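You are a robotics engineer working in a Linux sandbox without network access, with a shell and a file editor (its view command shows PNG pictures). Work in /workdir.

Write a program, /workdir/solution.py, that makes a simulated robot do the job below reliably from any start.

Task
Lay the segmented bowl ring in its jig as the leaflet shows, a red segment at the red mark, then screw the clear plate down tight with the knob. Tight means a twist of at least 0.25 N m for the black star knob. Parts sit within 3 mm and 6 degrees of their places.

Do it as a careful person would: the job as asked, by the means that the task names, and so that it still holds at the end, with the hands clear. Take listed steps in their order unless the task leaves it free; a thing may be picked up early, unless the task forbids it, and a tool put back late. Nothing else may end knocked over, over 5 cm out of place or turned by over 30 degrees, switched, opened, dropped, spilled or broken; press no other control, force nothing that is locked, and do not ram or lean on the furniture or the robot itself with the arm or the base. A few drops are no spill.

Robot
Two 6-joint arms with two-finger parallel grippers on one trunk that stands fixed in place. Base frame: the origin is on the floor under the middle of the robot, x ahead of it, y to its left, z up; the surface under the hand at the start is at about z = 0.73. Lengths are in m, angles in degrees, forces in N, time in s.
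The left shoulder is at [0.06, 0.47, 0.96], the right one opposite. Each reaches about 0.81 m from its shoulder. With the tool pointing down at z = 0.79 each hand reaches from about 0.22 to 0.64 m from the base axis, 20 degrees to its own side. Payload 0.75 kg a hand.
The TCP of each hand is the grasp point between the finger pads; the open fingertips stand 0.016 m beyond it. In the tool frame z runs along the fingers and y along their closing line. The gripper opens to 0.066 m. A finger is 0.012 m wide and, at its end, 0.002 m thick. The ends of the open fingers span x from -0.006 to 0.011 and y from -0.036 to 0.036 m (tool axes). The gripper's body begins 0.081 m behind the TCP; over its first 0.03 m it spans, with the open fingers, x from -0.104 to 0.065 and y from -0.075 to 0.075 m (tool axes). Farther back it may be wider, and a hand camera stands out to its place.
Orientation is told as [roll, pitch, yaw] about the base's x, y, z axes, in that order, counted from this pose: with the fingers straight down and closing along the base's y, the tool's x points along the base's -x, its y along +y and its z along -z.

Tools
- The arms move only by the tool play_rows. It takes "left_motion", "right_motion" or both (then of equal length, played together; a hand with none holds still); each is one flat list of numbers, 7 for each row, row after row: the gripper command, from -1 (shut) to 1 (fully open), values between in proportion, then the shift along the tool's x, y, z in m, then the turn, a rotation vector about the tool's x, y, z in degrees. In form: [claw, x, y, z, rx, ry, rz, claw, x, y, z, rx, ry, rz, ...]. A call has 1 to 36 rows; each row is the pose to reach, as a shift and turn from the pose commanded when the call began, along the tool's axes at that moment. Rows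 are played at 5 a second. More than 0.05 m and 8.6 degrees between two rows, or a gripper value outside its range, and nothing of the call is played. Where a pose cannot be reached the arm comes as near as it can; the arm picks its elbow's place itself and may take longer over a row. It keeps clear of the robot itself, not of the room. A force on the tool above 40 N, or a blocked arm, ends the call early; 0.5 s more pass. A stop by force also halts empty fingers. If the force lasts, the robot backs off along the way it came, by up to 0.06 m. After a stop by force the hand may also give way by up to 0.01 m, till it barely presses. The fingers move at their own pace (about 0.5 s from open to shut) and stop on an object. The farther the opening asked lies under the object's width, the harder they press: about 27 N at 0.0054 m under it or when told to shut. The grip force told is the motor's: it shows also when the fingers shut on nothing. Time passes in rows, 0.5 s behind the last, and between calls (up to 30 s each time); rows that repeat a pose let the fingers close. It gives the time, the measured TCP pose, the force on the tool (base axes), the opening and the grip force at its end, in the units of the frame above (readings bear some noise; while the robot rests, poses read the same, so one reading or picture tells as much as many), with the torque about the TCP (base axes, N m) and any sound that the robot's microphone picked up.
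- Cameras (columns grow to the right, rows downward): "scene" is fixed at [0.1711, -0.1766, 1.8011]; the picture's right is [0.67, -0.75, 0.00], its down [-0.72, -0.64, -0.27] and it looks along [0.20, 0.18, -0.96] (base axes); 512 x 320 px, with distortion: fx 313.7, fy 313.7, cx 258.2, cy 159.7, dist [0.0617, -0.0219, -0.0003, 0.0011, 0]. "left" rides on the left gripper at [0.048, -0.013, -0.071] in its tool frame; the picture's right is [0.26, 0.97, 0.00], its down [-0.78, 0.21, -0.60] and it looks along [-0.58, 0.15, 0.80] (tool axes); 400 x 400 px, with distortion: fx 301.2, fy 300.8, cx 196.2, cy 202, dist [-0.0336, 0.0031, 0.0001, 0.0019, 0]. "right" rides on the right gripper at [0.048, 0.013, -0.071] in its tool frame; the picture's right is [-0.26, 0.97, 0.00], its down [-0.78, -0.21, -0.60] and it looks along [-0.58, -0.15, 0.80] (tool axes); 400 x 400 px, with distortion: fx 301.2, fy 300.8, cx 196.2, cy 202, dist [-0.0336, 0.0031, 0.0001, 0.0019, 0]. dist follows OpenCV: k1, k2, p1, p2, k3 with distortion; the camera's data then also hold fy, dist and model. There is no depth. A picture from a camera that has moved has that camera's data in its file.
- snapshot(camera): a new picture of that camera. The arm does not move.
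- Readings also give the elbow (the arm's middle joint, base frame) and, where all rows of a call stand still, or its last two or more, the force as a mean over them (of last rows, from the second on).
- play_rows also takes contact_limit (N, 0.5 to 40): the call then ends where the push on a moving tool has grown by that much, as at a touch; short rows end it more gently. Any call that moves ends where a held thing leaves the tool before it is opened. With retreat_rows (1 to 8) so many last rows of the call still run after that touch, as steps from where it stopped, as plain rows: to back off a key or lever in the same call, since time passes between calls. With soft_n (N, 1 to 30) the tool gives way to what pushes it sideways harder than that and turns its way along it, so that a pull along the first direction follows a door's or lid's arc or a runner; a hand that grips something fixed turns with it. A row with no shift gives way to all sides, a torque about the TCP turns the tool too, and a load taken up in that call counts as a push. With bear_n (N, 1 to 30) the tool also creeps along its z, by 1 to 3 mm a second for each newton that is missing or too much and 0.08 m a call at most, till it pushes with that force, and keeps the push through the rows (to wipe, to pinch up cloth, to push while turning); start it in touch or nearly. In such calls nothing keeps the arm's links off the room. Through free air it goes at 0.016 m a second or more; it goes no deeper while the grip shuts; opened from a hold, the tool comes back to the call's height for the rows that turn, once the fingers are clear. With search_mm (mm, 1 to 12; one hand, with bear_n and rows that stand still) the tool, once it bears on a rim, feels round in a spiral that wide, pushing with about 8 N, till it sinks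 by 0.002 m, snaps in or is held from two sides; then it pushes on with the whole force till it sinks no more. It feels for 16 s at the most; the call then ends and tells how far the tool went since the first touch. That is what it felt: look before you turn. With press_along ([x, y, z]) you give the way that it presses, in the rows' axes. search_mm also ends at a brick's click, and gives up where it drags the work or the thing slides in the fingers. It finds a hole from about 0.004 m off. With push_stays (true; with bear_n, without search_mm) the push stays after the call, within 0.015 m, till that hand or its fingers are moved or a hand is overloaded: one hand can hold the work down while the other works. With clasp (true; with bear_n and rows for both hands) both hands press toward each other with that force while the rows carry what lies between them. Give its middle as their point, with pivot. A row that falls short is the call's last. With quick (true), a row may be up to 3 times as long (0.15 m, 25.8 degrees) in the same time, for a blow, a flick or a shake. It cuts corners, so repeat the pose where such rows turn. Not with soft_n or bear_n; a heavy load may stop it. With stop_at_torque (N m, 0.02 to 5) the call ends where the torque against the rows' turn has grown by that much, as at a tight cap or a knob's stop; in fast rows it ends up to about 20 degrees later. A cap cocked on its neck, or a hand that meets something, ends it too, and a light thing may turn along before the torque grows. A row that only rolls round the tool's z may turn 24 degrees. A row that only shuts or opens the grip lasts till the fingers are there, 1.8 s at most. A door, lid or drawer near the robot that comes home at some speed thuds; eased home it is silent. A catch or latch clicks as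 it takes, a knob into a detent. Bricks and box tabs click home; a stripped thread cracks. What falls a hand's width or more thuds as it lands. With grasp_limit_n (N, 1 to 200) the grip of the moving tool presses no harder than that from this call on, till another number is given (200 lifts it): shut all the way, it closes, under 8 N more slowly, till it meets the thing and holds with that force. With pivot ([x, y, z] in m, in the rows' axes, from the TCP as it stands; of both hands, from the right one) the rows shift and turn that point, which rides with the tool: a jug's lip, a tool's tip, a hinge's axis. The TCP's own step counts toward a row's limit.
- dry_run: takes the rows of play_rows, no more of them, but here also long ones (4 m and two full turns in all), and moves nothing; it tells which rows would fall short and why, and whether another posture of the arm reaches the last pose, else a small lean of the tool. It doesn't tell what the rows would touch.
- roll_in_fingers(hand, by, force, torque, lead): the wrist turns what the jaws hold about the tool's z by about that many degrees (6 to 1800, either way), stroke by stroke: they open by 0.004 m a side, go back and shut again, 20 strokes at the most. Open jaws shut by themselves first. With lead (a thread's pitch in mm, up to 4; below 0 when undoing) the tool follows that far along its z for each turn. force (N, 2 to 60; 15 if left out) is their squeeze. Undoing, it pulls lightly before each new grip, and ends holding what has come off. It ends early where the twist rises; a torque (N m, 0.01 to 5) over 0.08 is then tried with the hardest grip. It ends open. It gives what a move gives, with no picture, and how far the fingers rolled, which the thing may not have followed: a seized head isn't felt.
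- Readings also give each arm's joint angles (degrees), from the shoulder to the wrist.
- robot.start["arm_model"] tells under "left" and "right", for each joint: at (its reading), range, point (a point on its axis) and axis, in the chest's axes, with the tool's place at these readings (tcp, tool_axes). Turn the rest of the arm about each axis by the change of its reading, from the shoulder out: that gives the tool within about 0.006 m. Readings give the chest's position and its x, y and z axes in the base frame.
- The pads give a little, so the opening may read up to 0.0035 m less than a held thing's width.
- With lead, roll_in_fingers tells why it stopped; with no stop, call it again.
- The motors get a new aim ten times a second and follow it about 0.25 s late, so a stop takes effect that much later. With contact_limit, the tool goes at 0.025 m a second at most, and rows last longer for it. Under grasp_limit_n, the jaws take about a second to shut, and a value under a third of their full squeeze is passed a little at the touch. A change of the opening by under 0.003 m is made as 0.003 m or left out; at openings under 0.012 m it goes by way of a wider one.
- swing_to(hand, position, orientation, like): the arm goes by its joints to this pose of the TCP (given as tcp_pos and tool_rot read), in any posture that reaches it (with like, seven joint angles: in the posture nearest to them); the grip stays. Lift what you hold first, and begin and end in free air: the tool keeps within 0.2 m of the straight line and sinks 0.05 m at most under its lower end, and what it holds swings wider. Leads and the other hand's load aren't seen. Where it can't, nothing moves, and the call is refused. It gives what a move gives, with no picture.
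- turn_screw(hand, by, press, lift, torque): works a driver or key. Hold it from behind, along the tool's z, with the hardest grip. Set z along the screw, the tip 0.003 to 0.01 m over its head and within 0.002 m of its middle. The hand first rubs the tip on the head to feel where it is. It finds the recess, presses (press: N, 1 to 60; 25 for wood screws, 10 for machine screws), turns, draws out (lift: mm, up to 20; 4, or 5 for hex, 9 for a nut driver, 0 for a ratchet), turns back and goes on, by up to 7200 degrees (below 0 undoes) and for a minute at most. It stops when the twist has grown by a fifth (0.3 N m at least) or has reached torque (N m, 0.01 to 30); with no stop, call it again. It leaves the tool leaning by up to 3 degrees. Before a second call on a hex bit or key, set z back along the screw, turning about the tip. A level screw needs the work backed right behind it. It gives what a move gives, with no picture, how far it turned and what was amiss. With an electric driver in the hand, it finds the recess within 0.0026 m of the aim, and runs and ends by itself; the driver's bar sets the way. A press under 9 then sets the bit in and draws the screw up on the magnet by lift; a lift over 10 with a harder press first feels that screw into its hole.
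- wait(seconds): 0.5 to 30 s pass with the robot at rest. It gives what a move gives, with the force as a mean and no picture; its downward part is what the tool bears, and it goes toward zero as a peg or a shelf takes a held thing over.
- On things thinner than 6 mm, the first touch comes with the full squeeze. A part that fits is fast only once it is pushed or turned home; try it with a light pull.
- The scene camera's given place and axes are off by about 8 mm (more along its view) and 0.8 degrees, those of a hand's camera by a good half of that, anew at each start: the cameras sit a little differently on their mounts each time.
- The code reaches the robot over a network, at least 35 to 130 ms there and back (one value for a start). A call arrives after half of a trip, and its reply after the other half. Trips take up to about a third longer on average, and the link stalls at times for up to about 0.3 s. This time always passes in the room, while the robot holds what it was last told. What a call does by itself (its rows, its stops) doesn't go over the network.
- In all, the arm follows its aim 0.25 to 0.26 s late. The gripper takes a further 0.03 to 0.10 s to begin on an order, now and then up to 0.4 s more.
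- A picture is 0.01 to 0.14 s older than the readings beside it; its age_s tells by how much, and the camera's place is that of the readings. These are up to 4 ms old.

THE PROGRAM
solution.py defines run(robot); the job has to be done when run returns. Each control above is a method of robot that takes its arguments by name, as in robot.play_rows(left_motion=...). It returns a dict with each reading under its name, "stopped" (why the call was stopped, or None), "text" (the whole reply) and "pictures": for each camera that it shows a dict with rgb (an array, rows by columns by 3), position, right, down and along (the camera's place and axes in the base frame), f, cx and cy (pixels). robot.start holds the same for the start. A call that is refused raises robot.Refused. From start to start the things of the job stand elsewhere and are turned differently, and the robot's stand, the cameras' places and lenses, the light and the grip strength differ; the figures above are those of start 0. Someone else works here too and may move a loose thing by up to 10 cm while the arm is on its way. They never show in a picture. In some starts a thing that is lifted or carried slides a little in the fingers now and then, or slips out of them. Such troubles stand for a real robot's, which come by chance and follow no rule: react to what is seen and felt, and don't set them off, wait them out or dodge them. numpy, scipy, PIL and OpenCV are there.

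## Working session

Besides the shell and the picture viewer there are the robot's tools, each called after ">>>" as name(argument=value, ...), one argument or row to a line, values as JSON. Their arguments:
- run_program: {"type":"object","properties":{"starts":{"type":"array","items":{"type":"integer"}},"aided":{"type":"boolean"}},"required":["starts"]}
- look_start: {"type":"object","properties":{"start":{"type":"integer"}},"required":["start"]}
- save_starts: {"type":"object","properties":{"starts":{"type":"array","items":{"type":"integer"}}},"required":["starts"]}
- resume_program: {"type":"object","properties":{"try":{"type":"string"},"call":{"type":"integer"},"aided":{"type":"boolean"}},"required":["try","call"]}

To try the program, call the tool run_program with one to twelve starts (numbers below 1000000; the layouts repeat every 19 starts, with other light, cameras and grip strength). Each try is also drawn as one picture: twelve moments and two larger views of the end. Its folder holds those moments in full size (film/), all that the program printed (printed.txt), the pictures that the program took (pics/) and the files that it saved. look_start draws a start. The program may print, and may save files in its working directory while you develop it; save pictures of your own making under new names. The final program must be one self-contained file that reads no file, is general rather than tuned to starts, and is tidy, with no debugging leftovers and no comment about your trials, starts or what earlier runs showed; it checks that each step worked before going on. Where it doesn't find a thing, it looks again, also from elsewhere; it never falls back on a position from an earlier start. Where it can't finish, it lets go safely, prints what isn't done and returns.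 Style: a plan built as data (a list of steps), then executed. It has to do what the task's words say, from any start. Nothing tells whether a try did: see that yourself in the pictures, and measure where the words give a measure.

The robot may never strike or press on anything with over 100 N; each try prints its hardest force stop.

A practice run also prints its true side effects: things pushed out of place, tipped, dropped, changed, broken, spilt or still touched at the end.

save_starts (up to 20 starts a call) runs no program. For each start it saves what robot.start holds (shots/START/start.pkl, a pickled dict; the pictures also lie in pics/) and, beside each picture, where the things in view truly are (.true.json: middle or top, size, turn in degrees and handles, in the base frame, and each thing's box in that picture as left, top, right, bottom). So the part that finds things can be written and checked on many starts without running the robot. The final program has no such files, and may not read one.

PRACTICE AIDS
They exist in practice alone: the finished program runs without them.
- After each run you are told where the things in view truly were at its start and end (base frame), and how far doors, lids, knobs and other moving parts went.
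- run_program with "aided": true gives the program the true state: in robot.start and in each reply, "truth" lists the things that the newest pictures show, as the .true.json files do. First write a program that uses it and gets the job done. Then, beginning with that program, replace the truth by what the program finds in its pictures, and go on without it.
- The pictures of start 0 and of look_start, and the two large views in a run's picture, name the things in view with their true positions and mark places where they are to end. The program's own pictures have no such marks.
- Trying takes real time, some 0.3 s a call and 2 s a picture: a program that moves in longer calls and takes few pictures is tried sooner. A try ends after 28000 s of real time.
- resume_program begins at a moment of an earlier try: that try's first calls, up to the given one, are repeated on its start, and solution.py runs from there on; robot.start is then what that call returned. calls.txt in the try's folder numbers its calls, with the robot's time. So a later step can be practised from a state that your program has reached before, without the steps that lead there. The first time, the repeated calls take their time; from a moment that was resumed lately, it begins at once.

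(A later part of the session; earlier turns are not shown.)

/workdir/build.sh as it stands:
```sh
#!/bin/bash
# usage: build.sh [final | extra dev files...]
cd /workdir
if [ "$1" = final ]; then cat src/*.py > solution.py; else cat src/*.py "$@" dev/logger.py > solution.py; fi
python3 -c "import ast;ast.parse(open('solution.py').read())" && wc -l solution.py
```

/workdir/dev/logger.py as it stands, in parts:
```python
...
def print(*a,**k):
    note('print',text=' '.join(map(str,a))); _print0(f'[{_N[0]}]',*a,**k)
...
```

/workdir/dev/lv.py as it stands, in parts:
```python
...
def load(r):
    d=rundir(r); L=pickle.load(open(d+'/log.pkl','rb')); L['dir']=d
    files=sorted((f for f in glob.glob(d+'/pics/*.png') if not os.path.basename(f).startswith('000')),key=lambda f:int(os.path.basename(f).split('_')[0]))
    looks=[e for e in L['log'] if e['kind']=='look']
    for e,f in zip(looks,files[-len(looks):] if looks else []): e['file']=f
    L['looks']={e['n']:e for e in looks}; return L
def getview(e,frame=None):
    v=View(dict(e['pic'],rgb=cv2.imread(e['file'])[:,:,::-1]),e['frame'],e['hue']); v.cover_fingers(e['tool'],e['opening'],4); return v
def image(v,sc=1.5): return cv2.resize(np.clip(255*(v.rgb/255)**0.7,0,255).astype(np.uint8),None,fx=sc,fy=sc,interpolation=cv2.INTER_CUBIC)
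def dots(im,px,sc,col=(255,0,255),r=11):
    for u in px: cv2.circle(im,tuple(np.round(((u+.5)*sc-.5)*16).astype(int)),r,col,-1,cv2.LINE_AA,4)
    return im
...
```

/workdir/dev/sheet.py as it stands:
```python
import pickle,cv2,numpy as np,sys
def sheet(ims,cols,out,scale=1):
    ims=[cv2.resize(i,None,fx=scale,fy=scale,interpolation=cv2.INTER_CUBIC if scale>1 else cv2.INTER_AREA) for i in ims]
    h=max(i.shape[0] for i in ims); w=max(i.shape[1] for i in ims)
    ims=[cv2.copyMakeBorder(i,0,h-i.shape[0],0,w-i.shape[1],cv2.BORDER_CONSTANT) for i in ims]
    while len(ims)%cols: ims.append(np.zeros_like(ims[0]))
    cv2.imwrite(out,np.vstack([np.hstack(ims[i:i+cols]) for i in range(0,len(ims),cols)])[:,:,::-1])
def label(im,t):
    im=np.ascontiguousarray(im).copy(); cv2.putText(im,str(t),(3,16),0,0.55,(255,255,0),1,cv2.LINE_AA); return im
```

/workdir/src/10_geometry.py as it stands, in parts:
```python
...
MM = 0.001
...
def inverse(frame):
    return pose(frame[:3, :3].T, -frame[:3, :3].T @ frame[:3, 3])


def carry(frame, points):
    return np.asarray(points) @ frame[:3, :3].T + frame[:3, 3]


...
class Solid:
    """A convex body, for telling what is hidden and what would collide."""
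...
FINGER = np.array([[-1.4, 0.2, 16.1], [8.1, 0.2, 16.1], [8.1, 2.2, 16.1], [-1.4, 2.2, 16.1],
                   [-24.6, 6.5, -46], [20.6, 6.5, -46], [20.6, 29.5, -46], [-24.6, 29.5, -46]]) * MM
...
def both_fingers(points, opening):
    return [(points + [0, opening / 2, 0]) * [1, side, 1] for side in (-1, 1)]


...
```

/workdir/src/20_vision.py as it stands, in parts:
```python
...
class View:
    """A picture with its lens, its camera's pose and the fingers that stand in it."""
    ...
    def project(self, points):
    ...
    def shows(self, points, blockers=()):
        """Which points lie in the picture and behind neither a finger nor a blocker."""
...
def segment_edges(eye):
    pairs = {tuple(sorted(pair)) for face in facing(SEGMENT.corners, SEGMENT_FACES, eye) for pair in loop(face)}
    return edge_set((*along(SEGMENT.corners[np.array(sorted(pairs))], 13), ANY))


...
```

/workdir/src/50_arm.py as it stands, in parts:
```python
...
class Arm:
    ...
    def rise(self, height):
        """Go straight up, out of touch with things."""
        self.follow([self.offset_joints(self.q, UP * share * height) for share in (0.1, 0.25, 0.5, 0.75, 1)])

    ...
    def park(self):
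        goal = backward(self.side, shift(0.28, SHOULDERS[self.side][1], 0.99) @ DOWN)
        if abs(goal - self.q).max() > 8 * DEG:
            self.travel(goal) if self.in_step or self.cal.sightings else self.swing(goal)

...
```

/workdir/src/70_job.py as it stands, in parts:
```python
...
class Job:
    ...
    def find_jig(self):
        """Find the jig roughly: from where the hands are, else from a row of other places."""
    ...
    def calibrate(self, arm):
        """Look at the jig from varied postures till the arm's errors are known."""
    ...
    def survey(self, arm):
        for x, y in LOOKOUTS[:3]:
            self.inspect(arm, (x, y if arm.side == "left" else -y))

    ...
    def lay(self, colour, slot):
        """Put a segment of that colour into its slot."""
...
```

```bash
cd /workdir; cat src/60_planning.py src/70_job.py; cat dev/logger.py; cat dev/lv.py
```

```text
# ---------------------------------------------------------------- choosing grasps

REGRASP_COST = 3.0


@dataclass(eq=False)
class Grasp:
    """The tool's pose in a thing's frame, the thing's width there, and how wide the fingers come."""
    tool: np.ndarray
    width: float
    opening: float
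    cost: float


def lean_cost(lean):
    """The tool leans toward the side away from its camera when lean is positive; that keeps the view."""
    return (lean / (25 * DEG if lean > 0 else 15 * DEG)) ** 2


def segment_grasps():
    """Across the parallel faces, with the tool leaning along them."""
    for flip, lean in product((0, np.pi), np.arange(-25, 41, 5) * DEG):
        tip = shift(-8 * MM * lean / (40 * DEG), 0, (5 * abs(np.sin(lean)) - 2) * MM)
        yield Grasp(turn(2, flip) @ tip @ turn(1, lean) @ DOWN @ shift(*-FINGERTIP), SEG_WIDTH - MM, 40 * MM, lean_cost(lean))


GRASPS = {UPRIGHT: list(segment_grasps())}


def aligned(frame, like, period):
    """The frame of a thing that repeats every period, turned to be nearest to like."""
    angle = heading(like) - heading(frame)
    return frame @ turn(2, angle - wrap(angle, period)) if period < np.pi else frame


def can_grasp(arm, frame, grasp, clearance):
    tool = frame @ grasp.tool
    return arm.reaches(tool) and clearance(carry(tool, hand_points(grasp.opening))) > 1.5 * MM


def direct_pick(bench, things, wanted, dearest):
    """The cheapest (arm, thing, grasp) that takes one of things in one of the wanted ways, or None."""
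    clearances = {thing: bench.terrain(4 * MM, thing) for thing in things}
    for (cost, arm, grasp), thing in product(wanted, things):
        if cost <= dearest and grasp in GRASPS[thing.model] and can_grasp(arm, thing.frame, grasp, clearances[thing]):
            return arm, thing, grasp
    return None


def staging(bench, things, arms, wanted):
    """(arm, thing, grasp, frame) that sets one of things down where it can be taken in a wanted way, or None."""
    best = [way for way in wanted if way[0] <= wanted[0][0] + 0.7][:6]
    plans = []
    for thing in things:
        near, wide = bench.terrain(4 * MM, thing), bench.terrain(10 * MM, thing)
        takes = sorted(((arm, grasp) for arm, grasp in product(arms, GRASPS[thing.model])
                        if can_grasp(arm, thing.frame, grasp, near)), key=lambda take: take[1].cost)
        for spot in bench.free_spots(thing.place, 24 * MM, thing) if takes else []:
            frames = [shift(*spot, 0) @ turn(2, yaw) @ thing.model.rest for yaw in np.arange(0, 360, 20) * DEG]
            frames = [frame for frame in frames if any(
                all(can_grasp(arm, frame @ slack, grasp, wide) for slack in SLACK) for _, arm, grasp in best)]
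            plan = next(((arm, thing, grasp, frame) for (arm, grasp), frame in product(takes, frames)
                         if can_grasp(arm, frame, grasp, wide)), None)
            if plan:
                plans.append((plan[2].cost + 3 * np.linalg.norm(spot - thing.place[:2]), plan))
                break
    return min(plans, key=lambda plan: plan[0])[1] if plans else None


SLACK = [np.eye(4), shift(5 * MM, 5 * MM, 0) @ turn(2, 5 * DEG), shift(-5 * MM, -5 * MM, 0) @ turn(2, -5 * DEG),
         shift(5 * MM, -5 * MM, 0), shift(-5 * MM, 5 * MM, 0)]


def seat(slot, tilt):
    """Pose of a segment in its slot, tilted toward the stud about its inner bottom edge."""
    edge = shift(0, SEG_WIDTH / 2, -SEG_HEIGHT / 2)
    return slot_pose(slot) @ edge @ shift(0, -4 * MM * np.tan(tilt), 0) @ turn(0, -tilt) @ inverse(edge)


def entry_offset(slot, tilt):
    """How far outward a segment comes down; one that goes between two others is then wedged inward."""
    return 6 * MM + 13 * MM * np.tan(tilt) if slot % 2 else 0


def least_tilt(bench, arm, tool, slot, spare=0):
    """The least tilt at which an arm reaches a slot with the tool so placed on the segment, or None."""
    points = hand_points(SEG_WIDTH + 11 * MM)
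    points = points[points[:, 2] < -8 * MM]
    for tilt in np.arange(0, 23, 2) * DEG:
        target = seat(slot, tilt) @ tool
        entry = shift(*-slot_pose(slot)[:3, 1] * entry_offset(slot, tilt) / 2)
        if arm.reaches(target, spare) and arm.reaches(entry @ target, spare):
            return tilt if bench.terrain(4 * MM)(carry(target, points)) > 1.5 * MM else None
    return None


def ways_to_lay(bench, arms, slot):
    """(cost, arm, grasp) for each way to bring a segment into a slot, the cheapest first."""
    ways = []
    for arm, grasp in product(arms, GRASPS[UPRIGHT]):
        tilt = least_tilt(bench, arm, grasp.tool, slot)
        if tilt is not None:
            ways.append((grasp.cost * (1.5 if slot % 2 else 1) + tilt / (2.5 * DEG), arm, grasp))
    return sorted(ways, key=lambda way: way[0])


# ---------------------------------------------------------------- the job

LOOKOUTS = [(-0.13, 0.09), (-0.11, 0.33), (0.08, 0.29), (-0.02, 0.2), (0.0, 0.45), (0.2, 0.33), (-0.2, 0.0)]


class Job:
    def __init__(self, robot):
        self.bench = Bench()
        self.arms = [Arm(robot, side, self.bench) for side in ("right", "left")]

    def other(self, arm):
        return self.arms[arm is self.arms[0]]

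    def look_at(self, arm, point, distance, choose=None):
        """A picture of point from the steepest vantage that is near at hand, or None if there is none."""
        def plain(q, slant):
            return slant + 0.1 * abs(q - arm.q).max()

        vantages = list(arm.vantages(np.r_[point, 0][:3], distance))
        if not vantages:
            return None
        self.other(arm).park()
        arm.travel(min(vantages, key=lambda vantage: (choose or plain)(*vantage))[0])
        return arm.look()

    def find_jig(self):
        """Find the jig roughly: from where the hands are, else from a row of other places."""
        places = [None] + [(x, y) for x in (0, -0.12) for y in (0, -0.18, 0.18)]
        for place, arm in product(places, self.arms):
            view = arm.look() if place is None else self.look_at(arm, place, 0.3)
            if view:
                frame, score, marked = spot_jig(view, (0, 0), 0.36, 0)
                fit = fit_body(view, jig_edges, frame, spread(4 * DEG, 20 * MM), (12, 8, 6, 4, 3, 2))
                if score > 0.4 and marked and fit.hits > 120 and fit.share > 0.7:
                    jig = arm.cal.jig @ frame
                    for each in self.arms:
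                        each.cal = Calibration(each.side, each.cal.told_mount, jig)
                    return
        raise Trouble("the jig was not found")

    def calibrate(self, arm):
        """Look at the jig from varied postures till the arm's errors are known."""
        tried = []

        def novel(q, slant):
            apart = min((np.linalg.norm((q - old) * [2, 1, 1, 1.5, 1.5, 0.5]) for old in tried), default=0)
            return 0.5 * slant + 3 * max(slant - 40 * DEG, 0) - apart

        for distance in (0.28, 0.22, 0.26, 0.2) * 3:
            view = self.look_at(arm, (0, 0, RIM_TOP), distance, novel)
            if view is None:
                continue
            tried.append(arm.q)
            in_tool = View(view.picture, arm.cal.told_mount)
            fingers = fit_body(in_tool, finger_edges(arm.opening), arm.cal.told_mount @ inverse(arm.cal.mount),
                               spread(0.5 * DEG, 5 * MM), (30, 20, 10, 5, 3, 2))
            if fingers.share > 0.7:
                arm.cal.add_fingers(fingers)
            guess, _, marked = spot_jig(view, (0, 0), 0.16, 0)
            guess = guess if marked else shift(*guess[:3, 3])
            fit = fit_body(view, jig_edges, guess, spread(4 * DEG, 20 * MM), (12, 8, 6, 4, 3, 2))
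            if fit.hits > 120 and fit.share > 0.7 and abs(heading(fit.frame)) < 14 * DEG:
                arm.cal.add_sighting(arm.q, fit, view.frame)
                arm.cal.solve()
            if len(arm.cal.sightings) >= 7:
                return
        if len(arm.cal.sightings) < 4:
            raise Trouble(f"the {arm.side} arm could not be calibrated")

    def inspect(self, arm, point, distance=0.3, models=(UPRIGHT, FLAT_PLATE, STANDING_KNOB)):
        view = self.look_at(arm, point, distance)
        if view:
            if arm.bench_hue is None:
                arm.bench_hue = view.bench_hue = bench_hue(view)
            self.bench.mark_bare(view)
            self.bench.take_stock(view, point, 0.22, models)

    def survey(self, arm):
        for x, y in LOOKOUTS[:3]:
            self.inspect(arm, (x, y if arm.side == "left" else -y))

    def search(self, kind):
        """Loose parts of a kind; if none is known, look over the bench till one shows."""
        points = [(x, y * side) for x, y in LOOKOUTS for side in (-1, 1)]
        for distance, point in product((0.3, 0.22), points):
            if self.bench.loose(kind):
                break
            self.inspect(self.nearest_arm(point), point, distance)
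        if not self.bench.loose(kind):
            raise Trouble(f"no loose {kind} part was found")
        return self.bench.loose(kind)

    def nearest_arm(self, point):
        return min(self.arms, key=lambda arm: np.linalg.norm(carry(arm.cal.jig, np.r_[point, 0][:3]) - SHOULDERS[arm.side]))

    # ------------------------------------------------------------ taking and letting go

    def pick(self, arm, thing, grasp):
        """Take a loose thing and lift it."""
        self.other(arm).park()
        arm.jaws = WIDE_OPEN
        arm.travel(arm.offset_joints(arm.cal.joints(thing.frame @ grasp.tool), UP * 45 * MM))
        view, believed = arm.look(), thing.frame
        if thing not in self.bench.take_stock(view, thing.place, 0.13, [thing.model]):
            self.bench.things = [other for other in self.bench.things if other is not thing]
            self.inspect(arm, thing.place[:2])
            raise Trouble(f"the {thing.kind} part was not where it had been")
        thing.frame = aligned(thing.frame, believed, thing.model.period)
        target = thing.frame @ grasp.tool
        if np.linalg.norm(thing.place - believed[:3, 3]) > 12 * MM or not arm.reaches(target, SPARE / 2):
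            raise Trouble(f"the {thing.kind} part lies otherwise than it seemed")
        arm.jaws = grasp.opening
        arm.glide(target, UP * 30 * MM)
        arm.glide(target, UP * 19 * MM)
        arm.glide(target, UP * 0, free=False)
        if arm.tool[2, 3] - target[2, 3] > 4.5 * MM:
            raise Trouble(f"the fingers did not get down beside the {thing.kind} part")
        arm.grip(SHUT)
        centred = grasp.tool.copy()
        centred[:3, 3] += centred[:3, :3] @ (carry(inverse(target), arm.tool[:3, 3]) * [1, 0, 1])
        arm.thing, arm.in_hand, thing.state = thing, inverse(centred), "held"
        if abs(arm.opening - grasp.width) > 3.5 * MM:
            self.let_go(arm, grasp.opening, "loose")
            raise Trouble(f"the {thing.kind} part did not come between the fingers as it should")
        arm.rise(32 * MM)
        self.check_hold(arm, arm.look())

    def check_hold(self, arm, view):
        """Measure how the held thing lies between the fingers."""
        in_tool = View(view.picture, arm.cal.mount)
        fingers = [Solid(corners) for corners in both_fingers(FINGER, arm.opening + MM)]

        def fitted(guess, prior, reaches):
            return fit_body(in_tool, arm.thing.model.edges_of, guess, prior, reaches, fingers)

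        if arm.opening < 12 * MM:
            raise Trouble(f"the {arm.thing.kind} part slipped out")
        loose = spread((4 * DEG, 8 * DEG, 2 * DEG), (4 * MM, 0.7 * MM, 4 * MM))
        fit = fitted(arm.in_hand, spread(0.7 * DEG, (1.5 * MM, 0.5 * MM, 1 * MM)), (9, 6, 4, 3))
        for x, z, pitch in product((0, -5 * MM, 5 * MM), (0, 5 * MM), (0, -14 * DEG, 14 * DEG)):
            if fit.share > 0.8:
                break
            other = fitted(nudged(arm.in_hand, np.array([0, pitch, 0, x, 0, z])), loose, (16, 10, 6, 4, 3))
            fit = other if other.share > fit.share + 0.08 and other.hits > 20 else fit
        if fit.share < 0.55:
            raise Trouble(f"the {arm.thing.kind} part cannot be made out between the fingers")
        arm.in_hand = fit.frame

    def let_go(self, arm, opening, state):
        thing = arm.thing
        thing.frame, thing.state = arm.tool @ arm.in_hand, state
        arm.thing = None
        arm.grip(opening)
        arm.rise(38 * MM)

    def put_down(self, arm, frame):
        """Stand the held thing on the bench at frame."""
        thing, opening = arm.thing, min(arm.opening + 14 * MM, WIDE_OPEN)
        arm.travel(arm.offset_joints(arm.cal.joints(frame @ inverse(arm.in_hand)), UP * 38 * MM))
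        self.check_hold(arm, arm.look())
        arm.glide(frame @ inverse(arm.in_hand), UP * 10 * MM)
        arm.glide(frame @ inverse(arm.in_hand), UP * -MM, free=False)
        self.let_go(arm, opening, "loose")
        thing.frame = frame

    def fetch(self, kind, wanted):
        """Get a part of a kind into a hand by one of the wanted (cost, arm, grasp); returns that arm.

        Where no part lies so that it can be taken that way, one is first set down so that it can.
        """
        if not wanted:
            raise Trouble(f"no arm reaches the place of the {kind} part")
        for _ in range(3):
            things = self.search(kind)
            plan = direct_pick(self.bench, things, wanted, wanted[0][0] + REGRASP_COST)
            detour = None if plan else staging(self.bench, things, self.arms, wanted)
            if detour is None:
                plan = plan or direct_pick(self.bench, things, wanted, np.inf)
                if plan is None:
                    raise Trouble(f"no {kind} part can be grasped")
                self.pick(*plan)
                return plan[0]
            self.pick(*detour[:3])
            self.put_down(detour[0], detour[3])
        raise Trouble(f"the {kind} part could not be brought within reach")

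    def sight_jig(self, arm, view):
        """Where the jig shows in a close picture; the arm's calibration learns from it too."""
        blockers = [STUD, *self.bench.solids()]
        if arm.thing:
            blockers += [solid.at(arm.tool @ arm.in_hand) for solid in arm.thing.model.shape[-1:]]
        fit = fit_body(view, jig_edges, np.eye(4), spread(0.5 * DEG, 2 * MM), (7, 5, 3, 2), blockers)
        if fit.hits > 40 and fit.share > 0.6:
            arm.cal.add_sighting(arm.q, fit, view.frame)
            arm.cal.solve()
            view.frame = arm.tool @ arm.cal.mount
            fit = fit_body(view, jig_edges, np.eye(4), spread(0.12 * DEG, 0.6 * MM), (3, 2), blockers)
            return fit.frame
        return np.eye(4)

    # ------------------------------------------------------------ the ring

    def lay(self, colour, slot):
        """Put a segment of that colour into its slot."""
        arm = self.fetch(colour, ways_to_lay(self.bench, self.arms, slot))
        thing, outward = arm.thing, -slot_pose(slot)[:3, 1]
        tilt = least_tilt(self.bench, arm, inverse(arm.in_hand), slot, SPARE / 2)
        if tilt is None:
            raise Trouble(f"the {colour} segment cannot be laid as it is held")
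        entry = outward * entry_offset(slot, tilt)
        arm.travel(arm.offset_joints(arm.cal.joints(seat(slot, tilt) @ inverse(arm.in_hand)), entry + UP * 34 * MM))
        view = arm.look()
        self.check_hold(arm, view)
        target = self.sight_jig(arm, view) @ seat(slot, tilt) @ inverse(arm.in_hand)
        arm.glide(target, entry + UP * 26 * MM)
        arm.glide(target, entry + UP * 9 * MM, free=not slot % 2)
        if slot % 2:
            wedged = outward * max(SEG_HEIGHT * np.sin(tilt) - 2.3 * MM, 0)
            arm.glide(target, wedged + UP * 8 * MM, free=False)
            arm.glide(target, wedged, UP * -MM, free=False)
        else:
            arm.glide(target, UP * -MM, free=False)
        print(f"slot {slot} {arm.side} tilt {tilt / DEG:.0f} left", gap(arm.tool, target)[3:] / MM)
        self.let_go(arm, SEG_WIDTH + 11 * MM, "fitted")
        arm.grip(55 * MM)
        view = arm.look()
        thing.frame = slot_pose(slot)
        jig = self.sight_jig(arm, view)
        fit = fit_body(view, segment_edges, jig @ slot_pose(slot), spread(4 * DEG, 2.5 * MM), (12, 8, 5, 3, 2), self.bench.solids(thing))
        print("   seated", fit.hits, round(fit.share, 2), gap(inverse(jig @ slot_pose(slot)) @ fit.frame, np.eye(4)) / np.r_[[DEG] * 3, [MM] * 3])


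# ================= DEV LOGGER =================
import pickle as _pk, sys as _sys, traceback as _tb, time as _time
LOG=[]; _N=[0]; _T=[0.]
def _who(k=2,n=4):
    f=_sys._getframe(k); o=[]
    while f and len(o)<n:
        if not f.f_code.co_name.startswith(('_','<')): o.append(f.f_code.co_name)
        f=f.f_back
    return '<'.join(o)
def note(kind,**k): LOG.append(dict(kind=kind,n=_N[0],t=_T[0],**k))
class _Proxy:
    def __init__(s,r): s._r=r; s.start=r.start; s.Refused=r.Refused
    def __getattr__(s,name):
        def _call(**k):
            r=getattr(s._r,name)(**k); _N[0]+=1; _T[0]=r.get('t',_T[0])
            d={a:b for a,b in r.items() if a not in('pictures','text','truth')}
            d['pictures']={c:{a:b for a,b in p.items() if a!='rgb'} for c,p in r.get('pictures',{}).items()}
            if name=='snapshot': d['truth']=r.get('truth')
            note('call',name=name,args=k,r=d,who=_who(2,6)); return r
        return _call
_look0=Arm.look
def _look(s):
    v=_look0(s); v.n=_N[0]
    note('look',arm=s.side,who=_who(),frame=v.frame,tool=s.tool,q=s.q,opening=s.opening,hue=s.bench_hue,cal=s.cal.values.copy(),mount=s.cal.mount,pic=LOG[-1]['r']['pictures'][s.side],truth=LOG[-1]['r']['truth'],
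         things=[(t.kind,t.frame.copy(),t.state) for t in s.bench.things],in_hand=s.in_hand if s.thing else None)
    return v
Arm.look=_look
_follow0=Arm.follow
def _follow(s,path,*a,**k):
    q0=s.q; r='exc'
    try: r=_follow0(s,path,*a,**k)
    finally: note('follow',arm=s.side,who=_who(),q0=q0,goal=path[-1],q=s.q,command=s.command,lag=s.lag.copy(),stop=r,miss=gap(s.tool@shift(*FINGERTIP),s.cal.tool(path[-1])@shift(*FINGERTIP)),tool=s.tool)
    return r
Arm.follow=_follow
_fit0=fit_body
def fit_body(view,edges_of,guess,prior,reaches,blockers=()):
    f=_fit0(view,edges_of,guess,prior,reaches,blockers); w=_who()
    if not w.startswith('find_') or f.share>0.5:
        note('fit',who=w,view=getattr(view,'n',0),vframe=view.frame,body=getattr(edges_of,'__qualname__','').split('.')[0],guess=guess,prior=prior,reaches=reaches,frame=f.frame,cov=f.covariance,hits=f.hits,share=f.share,pts=(lambda X:view.project(X[view.shows(X,blockers)]).astype(np.float32))(carry(f.frame,edges_of(carry(inverse(f.frame),view.eye))[0])))
    return f
_print0=print
def print(*a,**k):
    note('print',text=' '.join(map(str,a))); _print0(f'[{_N[0]}]',*a,**k)
_run0=run
def run(robot):
    np.set_printoptions(suppress=True,linewidth=200,precision=2); t0=_time.process_time()
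    try: _run0(_Proxy(robot))
    except Exception: _print0(_tb.format_exc()[-1200:])
    finally:
        _print0('calls',_N[0],'t',_T[0],'cpu',round(_time.process_time()-t0))
        _pk.dump(dict(start={a:b for a,b in robot.start.items() if a!='pictures'},log=LOG),open('log.pkl','wb'))
# log viewer: lv.py RUN [from to] [-p n,n,.. | -p who-substring] [-s scale]
import pickle,sys,glob,os
os.chdir('/workdir/dev')
exec(''.join(open(f).read() for f in sorted(glob.glob('../src/*.py'))))
from sheet import sheet,label
np.set_printoptions(suppress=True,linewidth=220,precision=1)
U=np.array([DEG]*3+[MM]*3)
def rundir(r): return sorted(glob.glob(f'../runs/{r}*'))[-1] if not r.startswith('s') else sorted(glob.glob(f'../runs/*_start{r[1:]}'))[-1]
def load(r):
    d=rundir(r); L=pickle.load(open(d+'/log.pkl','rb')); L['dir']=d
    files=sorted((f for f in glob.glob(d+'/pics/*.png') if not os.path.basename(f).startswith('000')),key=lambda f:int(os.path.basename(f).split('_')[0]))
    looks=[e for e in L['log'] if e['kind']=='look']
    for e,f in zip(looks,files[-len(looks):] if looks else []): e['file']=f
    L['looks']={e['n']:e for e in looks}; return L
def getview(e,frame=None):
    v=View(dict(e['pic'],rgb=cv2.imread(e['file'])[:,:,::-1]),e['frame'],e['hue']); v.cover_fingers(e['tool'],e['opening'],4); return v
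def image(v,sc=1.5): return cv2.resize(np.clip(255*(v.rgb/255)**0.7,0,255).astype(np.uint8),None,fx=sc,fy=sc,interpolation=cv2.INTER_CUBIC)
def dots(im,px,sc,col=(255,0,255),r=11):
    for u in px: cv2.circle(im,tuple(np.round(((u+.5)*sc-.5)*16).astype(int)),r,col,-1,cv2.LINE_AA,4)
    return im
def show(L,ns,sc=1.0,cols=4,out='a.png',marks=True):
    ims=[]
    for n in ns:
        e=L['looks'][n]; im=image(getview(e),sc)
        for f in L['log']:
            if marks and f['kind']=='fit' and f['n']==n: dots(im,f['pts'],sc,(255,0,255) if f['share']>0.66 else (0,255,255))
        ims.append(label(im,f"{n} {e['arm'][0]} {e['who'][:34]}"))
    sheet(ims,min(cols,len(ims)),out)
def line(e):
    k=e['kind']
    if k=='follow': return f"{e['arm'][0]} {e['who'][:38]:38} at {carry(e['tool'],FINGERTIP)/MM} miss {e['miss']/U} {e['stop'] or ''}"
    if k=='fit' and not e['who'].startswith('find_'): return f"  fit {e['body']} {e['who'][:25]} {e['hits']} {e['share']:.2f} d {gap(e['frame'],e['guess'])/U}"
    if k=='look': return f"{e['arm'][0]} LOOK {e['who']} open {e['opening']*1e3:.1f}"
    if k=='print': return 'PRINT '+e['text']
    if k=='call' and e['name'] not in('snapshot','play_rows'): return 'CALL '+e['name']+' '+str(e['r'].get('stopped'))
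if __name__=='__main__':
    a=sys.argv[1:]; L=load(a[0]); opt={a[i]:a[i+1] for i in range(len(a)-1) if a[i] in('-p','-s','-c','-g','-m')}
    nums=[int(x) for x in a[1:3] if x.isdigit()] if len(a)>2 and a[1].isdigit() else []
    lo,hi=nums if len(nums)==2 else (0,10**9)
    if '-p' in opt:
        p=opt['-p']; ns=[int(x) for x in p.split(',')] if p[0].isdigit() else [n for n,e in L['looks'].items() if (p=='all' or p in e['who']) and lo<=n<=hi]
        show(L,ns,float(opt.get('-s',1)),int(opt.get('-c',4)),marks='-m' not in opt); print(ns)
    else:
        for e in L['log']:
            t=line(e)
            if t and lo<=e['n']<=hi and opt.get('-g','') in t: print(e['n'],t)
```

View /workdir/start0/pics/000_scene.png

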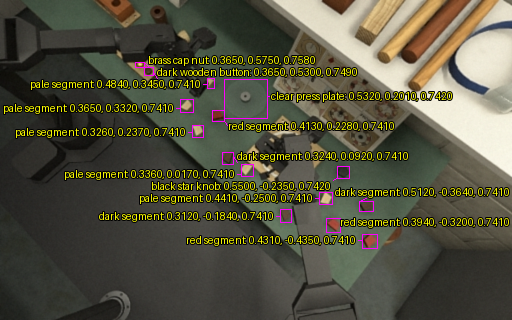

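```bash
cd /workdir; ls runs; ls dev; cat dev/e7.py; cat dev/e5.py
```

```text
002_start1
003_start0
004_start0
005_start0
005_start4
005_start7
005_start8
006_start0
007_start7
008_start15
008_start7
009_start1
009_start15
010_start12
011_start12
a.png
b.png
cams004.pkl
e2.py
e3.py
e4.py
e5.py
e6.py
e7.py
explib.py
fit2.py
fit3.py
fit4.py
fit5.py
fit6.py
fit7.py
fit8.py
fitjig.py
geo.py
kin.py
lay.py
logger.py
lv.py
mont.py
poses005.pkl
sheet.py
t1.py
t2.py
t3.py
t4.py
t5.py
t6.py
t7.py
t8.py
t9.py

def run(robot):
    job=Job(robot); arm=job.arms[0]; job.arms[1].park(); arm.park()
    for name,T in (('lean',shift(0.52,-0.05,0.86)@turn(2,250*DEG)@turn(1,28*DEG)@DOWN),('vert',shift(0.42,-0.12,0.86)@turn(2,40*DEG)@DOWN)):
        q0=backward('right',T)
        for rows in (1,4,12):
            D=[];Lg=[]
            for rep in range(2):
                arm.swing(q0-np.array([0.1,0.15,0,0.1*(-1)**rep,0.1*(-1)**rep,0.1])); arm.play([q0]*2); first=(arm.q-arm.command)/DEG
                for k in range(6):
                    q=arm.q; arm.play(list(np.linspace(arm.command,arm.command+[0,0.8*DEG,0,0,0,0],rows+1)[1:])); D.append((arm.q-q)/DEG-[0,.8,0,0,0,0]); Lg.append((arm.q-arm.command)/DEG)
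                if rows==4: print('first',first,'j5',np.array(Lg)[-6:,4],'j3',np.array(Lg)[-6:,2])
            D=np.array(D).reshape(2,6,6); Lg=np.array(Lg)
            print(name,rows,'step1',np.sqrt((D[:,0]**2).mean(0)),'later',np.sqrt((D[:,1:]**2).mean((0,1))),'lag',Lg.mean(0),Lg.std(0))

def run(robot):
    job=Job(robot); job.find_jig()
    for arm in job.arms:
        job.calibrate(arm); job.survey(arm)
        print(arm.side,arm.cal.values/np.r_[[MM]*3,[DEG]*9,[MM]*3],len(arm.cal.fingers),arm.lag/DEG)
        J=job.arms[0].cal.jig; J=shift(*np.round((J[:2,3]-[0.015,0])/0.05)*0.05+[0.015,0],0.73)
        T=[t for t in robot.start['truth']]
        for t in T:
            if t['name']==('clear press plate' if arm.side=='left' else 'black star knob'):
                p=carry(inverse(J),t['centre'])
                job.look_at(arm,p,0.2); job.look_at(arm,p,0.15); job.look_at(arm,p,0.13,lambda q,s:-s)
    print(len(job.bench.things),job.bench.missing())
    note('bench',bare=job.bench.bare,leaf=job.bench.leaflet(),things=[(t.kind,t.frame) for t in job.bench.things])
```

```bash
cd /workdir; cat > dev/e8.py <<'EOF'

def run(robot):
    job=Job(robot); job.find_jig()
    for arm in job.arms:
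        job.calibrate(arm); job.survey(arm)
    for colour,slot in [('red',0),('red',4),('red',8),('dark',2),('dark',6),('dark',10)]+[('pale',k) for k in (7,5,9,3,11,1)]:
        for k in range(3):
            try:
                job.lay(colour,slot); break
            except Trouble as e:
                print('TROUBLE',slot,e)
                if any(a.thing for a in job.arms): return
                for a in job.arms:
                    if isinstance(e,Stopped): a.rise(0.04)
    for a in job.arms: a.park()
EOF
./build.sh dev/e8.py
```

```text
1323 solution.py
```

>>> run_program(
  starts=[0],
  aided=true,
)

```text
start 0: the program ran to its end; ended at 671 s after 292 calls; force stops 0; side effects: none; picture: runs/012_start0/film.png
truly, at the start (base frame, m): red segment middle [0.413, 0.228, 0.741], turned -36.0 degrees; pale segment middle [0.433, -0.177, 0.741], turned 179.0 degrees; dark segment middle [0.324, 0.092, 0.741], turned 24.0 degrees; pale segment middle [0.441, -0.25, 0.741], turned -165.0 degrees; red segment middle [0.431, -0.435, 0.741], turned -10.0 degrees; pale segment middle [0.365, 0.332, 0.741], turned -177.0 degrees; dark segment middle [0.312, -0.184, 0.741], turned -118.0 degrees; pale segment middle [0.326, 0.237, 0.741], turned -116.0 degrees; red segment middle [0.394, -0.32, 0.741], turned -87.0 degrees; pale segment middle [0.484, 0.345, 0.741], turned 109.0 degrees; dark segment middle [0.512, -0.364, 0.741], turned 144.0 degrees; pale segment middle [0.336, 0.017, 0.741], turned 8.0 degrees; clear press plate middle [0.532, 0.201, 0.742], turned -93.0 degrees; black star knob middle [0.55, -0.235, 0.742], turned -43.0 degrees; dark wooden button middle [0.365, 0.53, 0.749], turned -90.0 degrees; brass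 cap nut middle [0.365, 0.575, 0.758], turned -90.0 degrees
truly, at the end (base frame, m): red segment middle [0.495, 0.004, 0.756], turned 150.0 degrees; pale segment middle [0.433, -0.177, 0.741], turned 179.0 degrees; dark segment middle [0.434, 0.004, 0.756], turned -150.0 degrees; pale segment middle [0.519, -0.08, 0.756], turned 60.0 degrees; red segment middle [0.403, -0.05, 0.756], turned -90.0 degrees; pale segment middle [0.466, -0.112, 0.756], turned 0.0 degrees; dark segment middle [0.434, -0.104, 0.756], turned -30.0 degrees; pale segment middle [0.465, 0.012, 0.756], turned 180.0 degrees; red segment middle [0.497, -0.103, 0.756], turned 30.0 degrees; pale segment middle [0.411, -0.019, 0.756], turned -120.0 degrees; dark segment middle [0.527, -0.049, 0.756], turned 90.0 degrees; pale segment middle [0.599, 0.026, 0.741], turned -90.0 degrees; clear press plate middle [0.532, 0.201, 0.742], turned -93.0 degrees; black star knob middle [0.55, -0.235, 0.742], turned -43.0 degrees; dark wooden button middle [0.365, 0.53, 0.749], turned -90.0 degrees; brass cap nut middle [0.365, 0.575, 0.758], turned -90.0 degrees
[69] slot 0 right tilt 0 left [-0.05  0.63 -0.32]
[73]    seated 66 0.73 [-0.76  1.73  0.25 -1.12  0.27 -0.18]
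[86] slot 4 right tilt 0 left [ 0.4   0.5  -0.24]
[90]    seated 80 0.88 [-1.65 -1.15 -0.06  0.72 -0.11 -0.31]
[105] slot 8 left tilt 0 left [-0.43 -1.26  0.34]
[109]    seated 52 1.0 [-0.87  0.76  0.4   1.46 -0.23  0.36]
[124] slot 2 right tilt 0 left [-0.16 -0.11 -0.01]
[128]    seated 77 0.85 [-0.97 -1.08 -0.05  0.39 -0.52 -0.31]
[141] slot 6 right tilt 2 left [ 0.34  0.43 -0.81]
[145]    seated 46 0.88 [-2.    3.69  0.47  1.48 -0.31  2.3 ]
[176] slot 10 right tilt 0 left [ 1.19  0.51 -0.06]
[180]    seated 80 0.88 [-1.76  2.73 -0.44 -0.91 -0.51 -1.55]
[196] slot 7 left tilt 0 left [ 12.35 -11.37  85.66]
[200]    seated 39 1.0 [ 0.4  -0.31  0.66 -0.62 -0.6   0.23]
[215] slot 5 right tilt 0 left [-0.14  0.29  0.36]
[219]    seated 25 0.96 [-0.01  0.36 -0.02  0.    0.47  0.4 ]
[234] slot 9 left tilt 0 left [ 0.94 -0.71  1.67]
[238]    seated 39 1.0 [-0.   -0.24  0.23  0.46 -0.27 -0.36]
[268] slot 3 right tilt 0 left [ 1.34  0.62 -0.1 ]
[272]    seated 41 1.0 [0.33 0.63 0.12 0.81 0.7  0.39]
[287] slot 11 left tilt 0 left [-0.09 -0.82  2.19]
[291]    seated 26 1.0 [ 0.48 -0.26 -0.27  0.   -0.08 -1.19]
[291] TROUBLE 1 no pale part can be grasped
[291] TROUBLE 1 no pale part can be grasped
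[291] TROUBLE 1 no pale part can be grasped
calls 292 t 670.7 cpu 27
```

View /workdir/runs/012_start0/film.png

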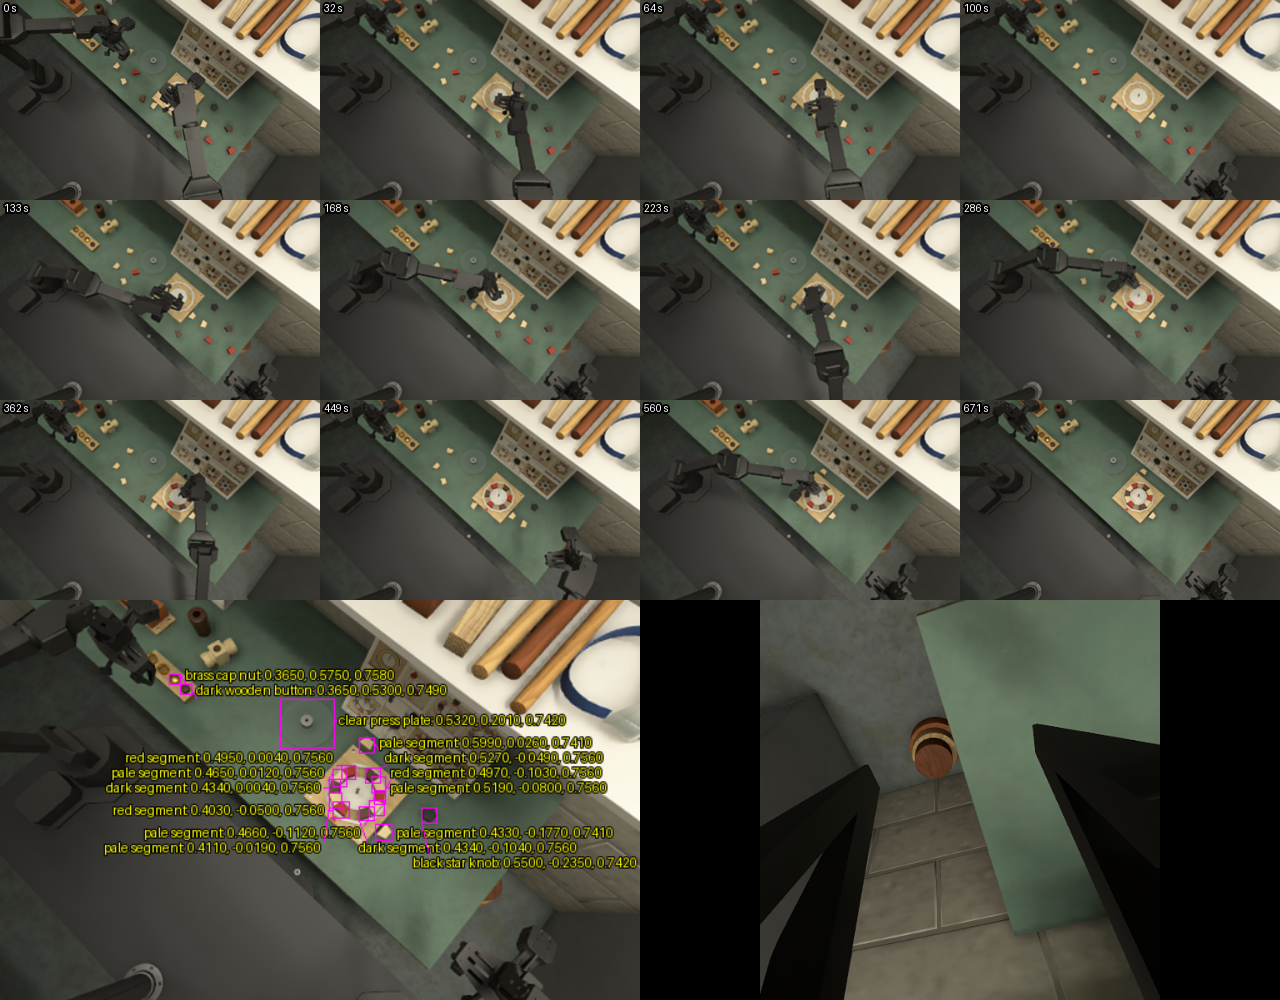

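```bash
cd /workdir/dev; python3 lv.py 012 176 202 | cut -c1-170
```

```text
176 r glide<lay<run<run                      at [-26.9  56.1  26.4] miss [ 0.1 -0.2 -0.2  1.2  0.5  1. ] 
176 PRINT slot 10 right tilt 0 left [ 1.19  0.51 -0.06]
178 r rise<let_go<lay<run                    at [-28.8  56.   62.9] miss [-0.1  0.2  0.  -1.2 -0.4 -1. ] 
180 r LOOK lay<run<run open 54.9
180   fit jig_edges sight_jig<lay<run<run 107 0.94 d [-0.1 -0.2  0.  -0.4 -0.3 -0.3]
180   fit jig_edges sight_jig<lay<run<run 107 0.95 d [-0.  -0.  -0.  -0.3 -0.2 -0.4]
180   fit segment_edges lay<run<run 80 0.88 d [ 2.9 -1.5 -0.4  0.5  0.9 -1.6]
180 PRINT    seated 80 0.88 [-1.76  2.73 -0.44 -0.91 -0.51 -1.55]
182 r travel<park<pick<fetch                 at [-187.4 -413.5  246.4] miss [ 0.2 -0.2  0.   0.1  0.5  1.4] 
183 l travel<pick<fetch<lay                  at [-132.7   65.4   56.8] miss [-0.1 -0.1  0.   0.5 -0.3 -0. ] 
184 l LOOK pick<fetch<lay<run open 65.9
185 l glide<pick<fetch<lay                   at [-133.3   65.6   42.1] miss [-0.  -0.2 -0.   0.7  0.6  0.6] 
186 l glide<pick<fetch<lay                   at [-133.3   65.5   30.2] miss [ 0.  -0.1  0.   0.6  0.4 -0.3] 
187 l glide<pick<fetch<lay                   at [-134.    66.    11.4] miss [ 0.2 -0.1  0.  -0.1  1.  -0.1] 
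189 l rise<pick<fetch<lay                    at [-134.7   66.6   38.7] miss [ 0.5  0.3  0.1 -1.3  2.6 -4.4] 
190 l LOOK pick<fetch<lay<run open 24.9
190   fit segment_edges fitted<check_hold<pick<fe 34 0.65 d [-0.1 -0.   0.1 -0.  -0.2  0. ]
190   fit segment_edges fitted<check_hold<pick<fe 41 0.79 d [-1.2 -0.9  0.4 -0.2 -0.2 -0. ]
190   fit segment_edges fitted<check_hold<pick<fe 40 0.77 d [-2.1  5.2  0.3 -1.  -0.2 -0.8]
190   fit segment_edges fitted<check_hold<pick<fe 32 0.62 d [-0.4 -5.5  0.1  1.8 -0.1 -0.9]
190   fit segment_edges fitted<check_hold<pick<fe 33 0.63 d [ 0.3 -0.7  0.1 -0.5 -0.2 -3.9]
190   fit segment_edges fitted<check_hold<pick<fe 34 0.65 d [ 0.2  7.7  0.2 -1.2 -0.2 -4.3]
190   fit segment_edges fitted<check_hold<pick<fe 30 0.58 d [ 1.5 -3.4 -0.1  0.5  0.3 -0.7]
190   fit segment_edges fitted<check_hold<pick<fe 43 0.83 d [-1.4 -2.5  0.4  4.5 -0.2  0. ]
190   fit segment_edges fitted<check_hold<pick<fe 36 0.69 d [-1.8  4.5  0.3  4.  -0.2 -0.9]
190   fit segment_edges fitted<check_hold<pick<fe 24 0.57 d [ 1.2 -1.2  0.4  4.5  0.4  2.2]
190   fit segment_edges fitted<check_hold<pick<fe 26 0.55 d [ 1.8 -1.1  0.6  3.9  0.3 -2.8]
190   fit segment_edges fitted<check_hold<pick<fe 25 0.56 d [ 1.2  3.8  0.9  3.1  0.4 -3.9]
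190   fit segment_edges fitted<check_hold<pick<fe 53 0.58 d [ 0.7  2.6 -1.   3.9  0.2 -2.1]
190   fit segment_edges fitted<check_hold<pick<fe 39 0.75 d [-1.1  0.2  0.3 -5.  -0.2 -0.1]
190   fit segment_edges fitted<check_hold<pick<fe 11 0.21 d [ 2.1 -0.  -0.6 -0.9 -0.   1. ]
190   fit segment_edges fitted<check_hold<pick<fe 31 0.60 d [-0.  -1.1  0.  -1.9 -0.  -2.2]
190   fit segment_edges fitted<check_hold<pick<fe 11 0.24 d [ 1.6  0.7 -0.7  0.5  0.1 -1. ]
190   fit segment_edges fitted<check_hold<pick<fe 11 0.22 d [ 2.   1.5 -0.7 -1.5 -0.1  1.1]
190   fit segment_edges fitted<check_hold<pick<fe 23 0.55 d [ 1.6  1.7  0.3 -3.7  0.3  0.3]
191 l travel<lay<run<run                     at [61.7 29.8 59.8] miss [ 0.2 -0.2  0.2  0.5  0.  -0.1] 
192 l LOOK lay<run<run open 24.9
192   fit segment_edges fitted<check_hold<lay<run 38 0.75 d [ 0.1 -0.  -0.2  0.2 -0.3 -0.3]
192   fit segment_edges fitted<check_hold<lay<run 41 0.82 d [ 0.3  0.1 -0.6  0.4 -0.5 -0.7]
192   fit segment_edges fitted<check_hold<lay<run 34 0.65 d [ 1.   4.   0.3 -0.9  0.  -1.1]
192   fit segment_edges fitted<check_hold<lay<run 42 0.84 d [ 0.6 -8.6 -0.7  1.4 -0.6 -1. ]
192   fit jig_edges sight_jig<lay<run<run 86 0.93 d [-0.1  0.2 -0.  -0.3  0.3 -0.1]
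192   fit jig_edges sight_jig<lay<run<run 86 0.93 d [-0.   0.   0.  -0.3  0.2 -0.1]
193 l glide<lay<run<run                      at [ 71.4  18.6 112.2] miss [  0.8   0.8  -0.1  -1.2   0.8 -17.1] 
194 l glide<lay<run<run                      at [ 73.8  16.2 127.1] miss [-0.7 -0.7 -0.3  1.1 -1.7 14.8] 
195 l glide<lay<run<run                      at [ 67.5  16.1 111.9] miss [-0.1 -0.1  0.1  0.1  1.2  0.6] 
196 l glide<lay<run<run                      at [ 68.2  15.  110.7] miss [-0.4 -0.3  0.   0.7  0.2  7.4] 
196 PRINT slot 7 left tilt 0 left [ 12.35 -11.37  85.66]
198 l rise<let_go<lay<run                    at [ 64.9  18.  136.2] miss [ 0.9  0.9 -0.1 -1.9  2.1 -9.7] 
200 l LOOK lay<run<run open 54.9
200   fit jig_edges sight_jig<lay<run<run 203 0.95 d [ 0.   0.2 -0.1  1.5 -0.5 -0.5]
200   fit jig_edges sight_jig<lay<run<run 203 0.95 d [ 0.   0.  -0.   1.3 -0.4 -0.4]
200   fit segment_edges lay<run<run 39 1.00 d [ 0.1  0.5  0.7  0.8 -0.2  0.2]
200 PRINT    seated 39 1.0 [ 0.4  -0.31  0.66 -0.62 -0.6   0.23]
201 l travel<park<pick<fetch                 at [-187.8  517.9  247.5] miss [ 0.2 -0.8 -0.1  0.9  0.7  2.6] 
202 r travel<pick<fetch<lay                  at [ -21.6 -199.    56. ] miss [ 0.1 -0.4 -0.4  1.2  0.4  1.3] 
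```

```bash
cd /workdir/dev; python3 lv.py 012 -p 184,190,192,200,211,219 -c 3 -s 1.2 -m 1
```

```text
[184, 190, 192, 200, 211, 219]
```

View /workdir/dev/a.png

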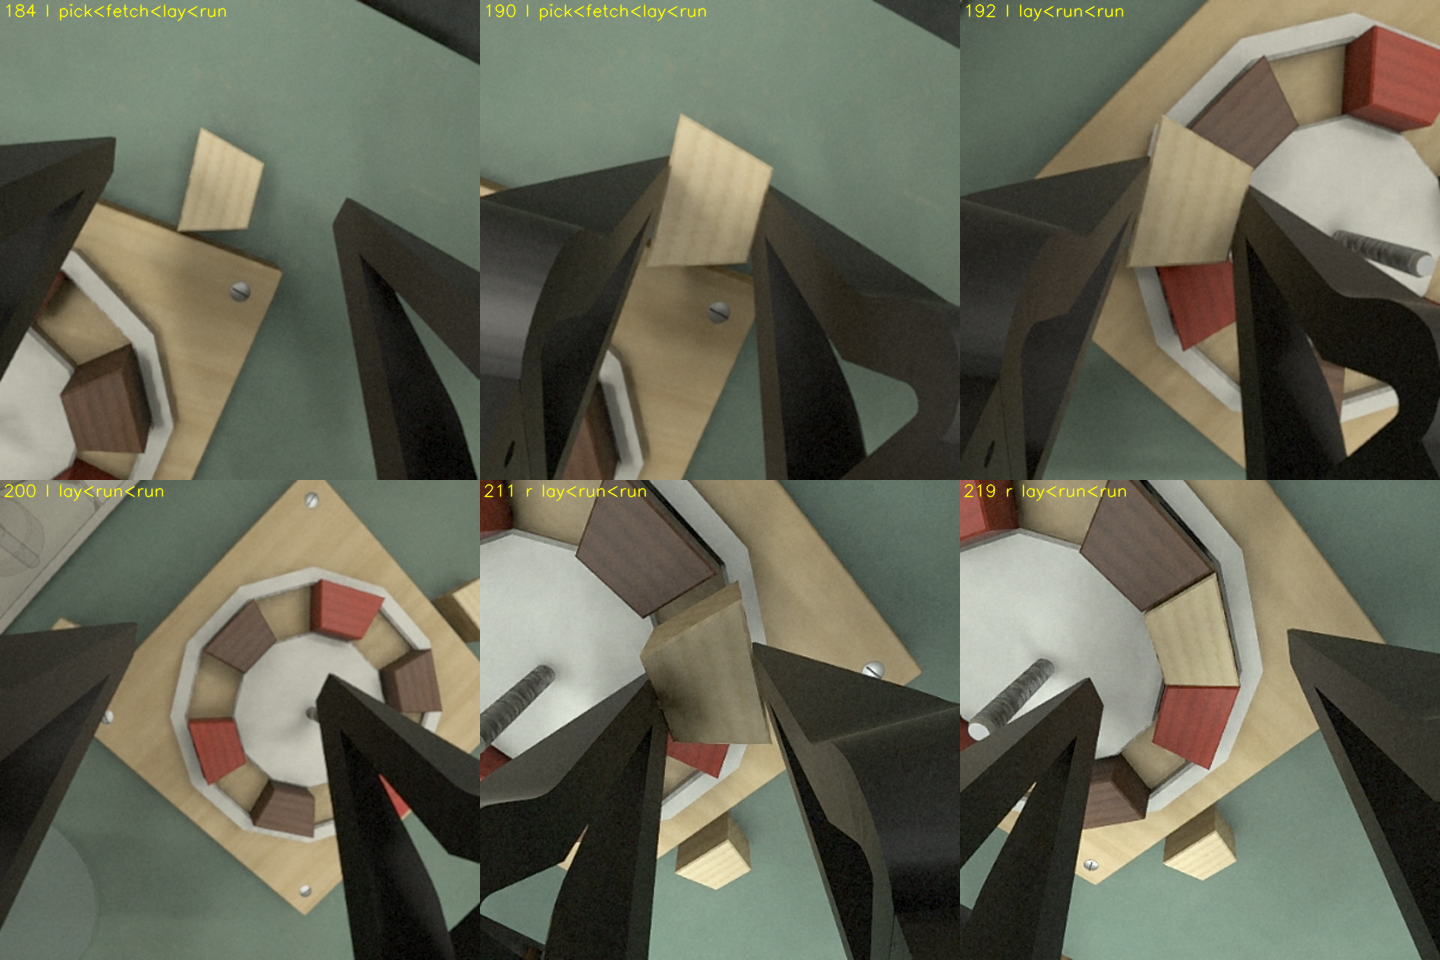

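```bash
cd /workdir/dev; cat > t10.py <<'EOF'
from lv import *
L=load(sys.argv[1]); ns=[int(x) for x in sys.argv[2].split(',')]
ims=[]
for n in ns:
    e=L['looks'][n]; v=getview(e); sc=3
    fits=[f for f in L['log'] if f['kind']=='fit' and f['n']==n and 'check_hold' in f['who']]
    im=image(v,sc)
    vv=View(v.picture,e['mount'])
    g=fits[0]['guess']
    pts=carry(g,segment_edges(carry(inverse(g),vv.eye))[0])
    fingers=[Solid(c) for c in both_fingers(FINGER,e['opening']+MM)]
    dots(im,vv.project(pts[vv.shows(pts,fingers)]),sc,(0,255,255),20)
    dots(im,fits[0]['pts'],sc,(255,0,255),20)
    c=(vv.project(g[:3,3])*sc).astype(int)
    ims.append(label(im[max(c[1]-270,0):c[1]+230,c[0]-220:c[0]+220].copy(),str(n)))
sheet(ims,4,'a.png')
EOF
python3 lv.py 012 -g LOOK | grep -E "open 2[0-9]" | awk '{printf $1","}'; python3 t10.py 012 190,192,209,211,228,230,281,283
```

```text
64,66,81,83,99,102,119,121,136,138,154,157,171,173,190,192,209,211,228,230,246,249,262,264,281,283,
```

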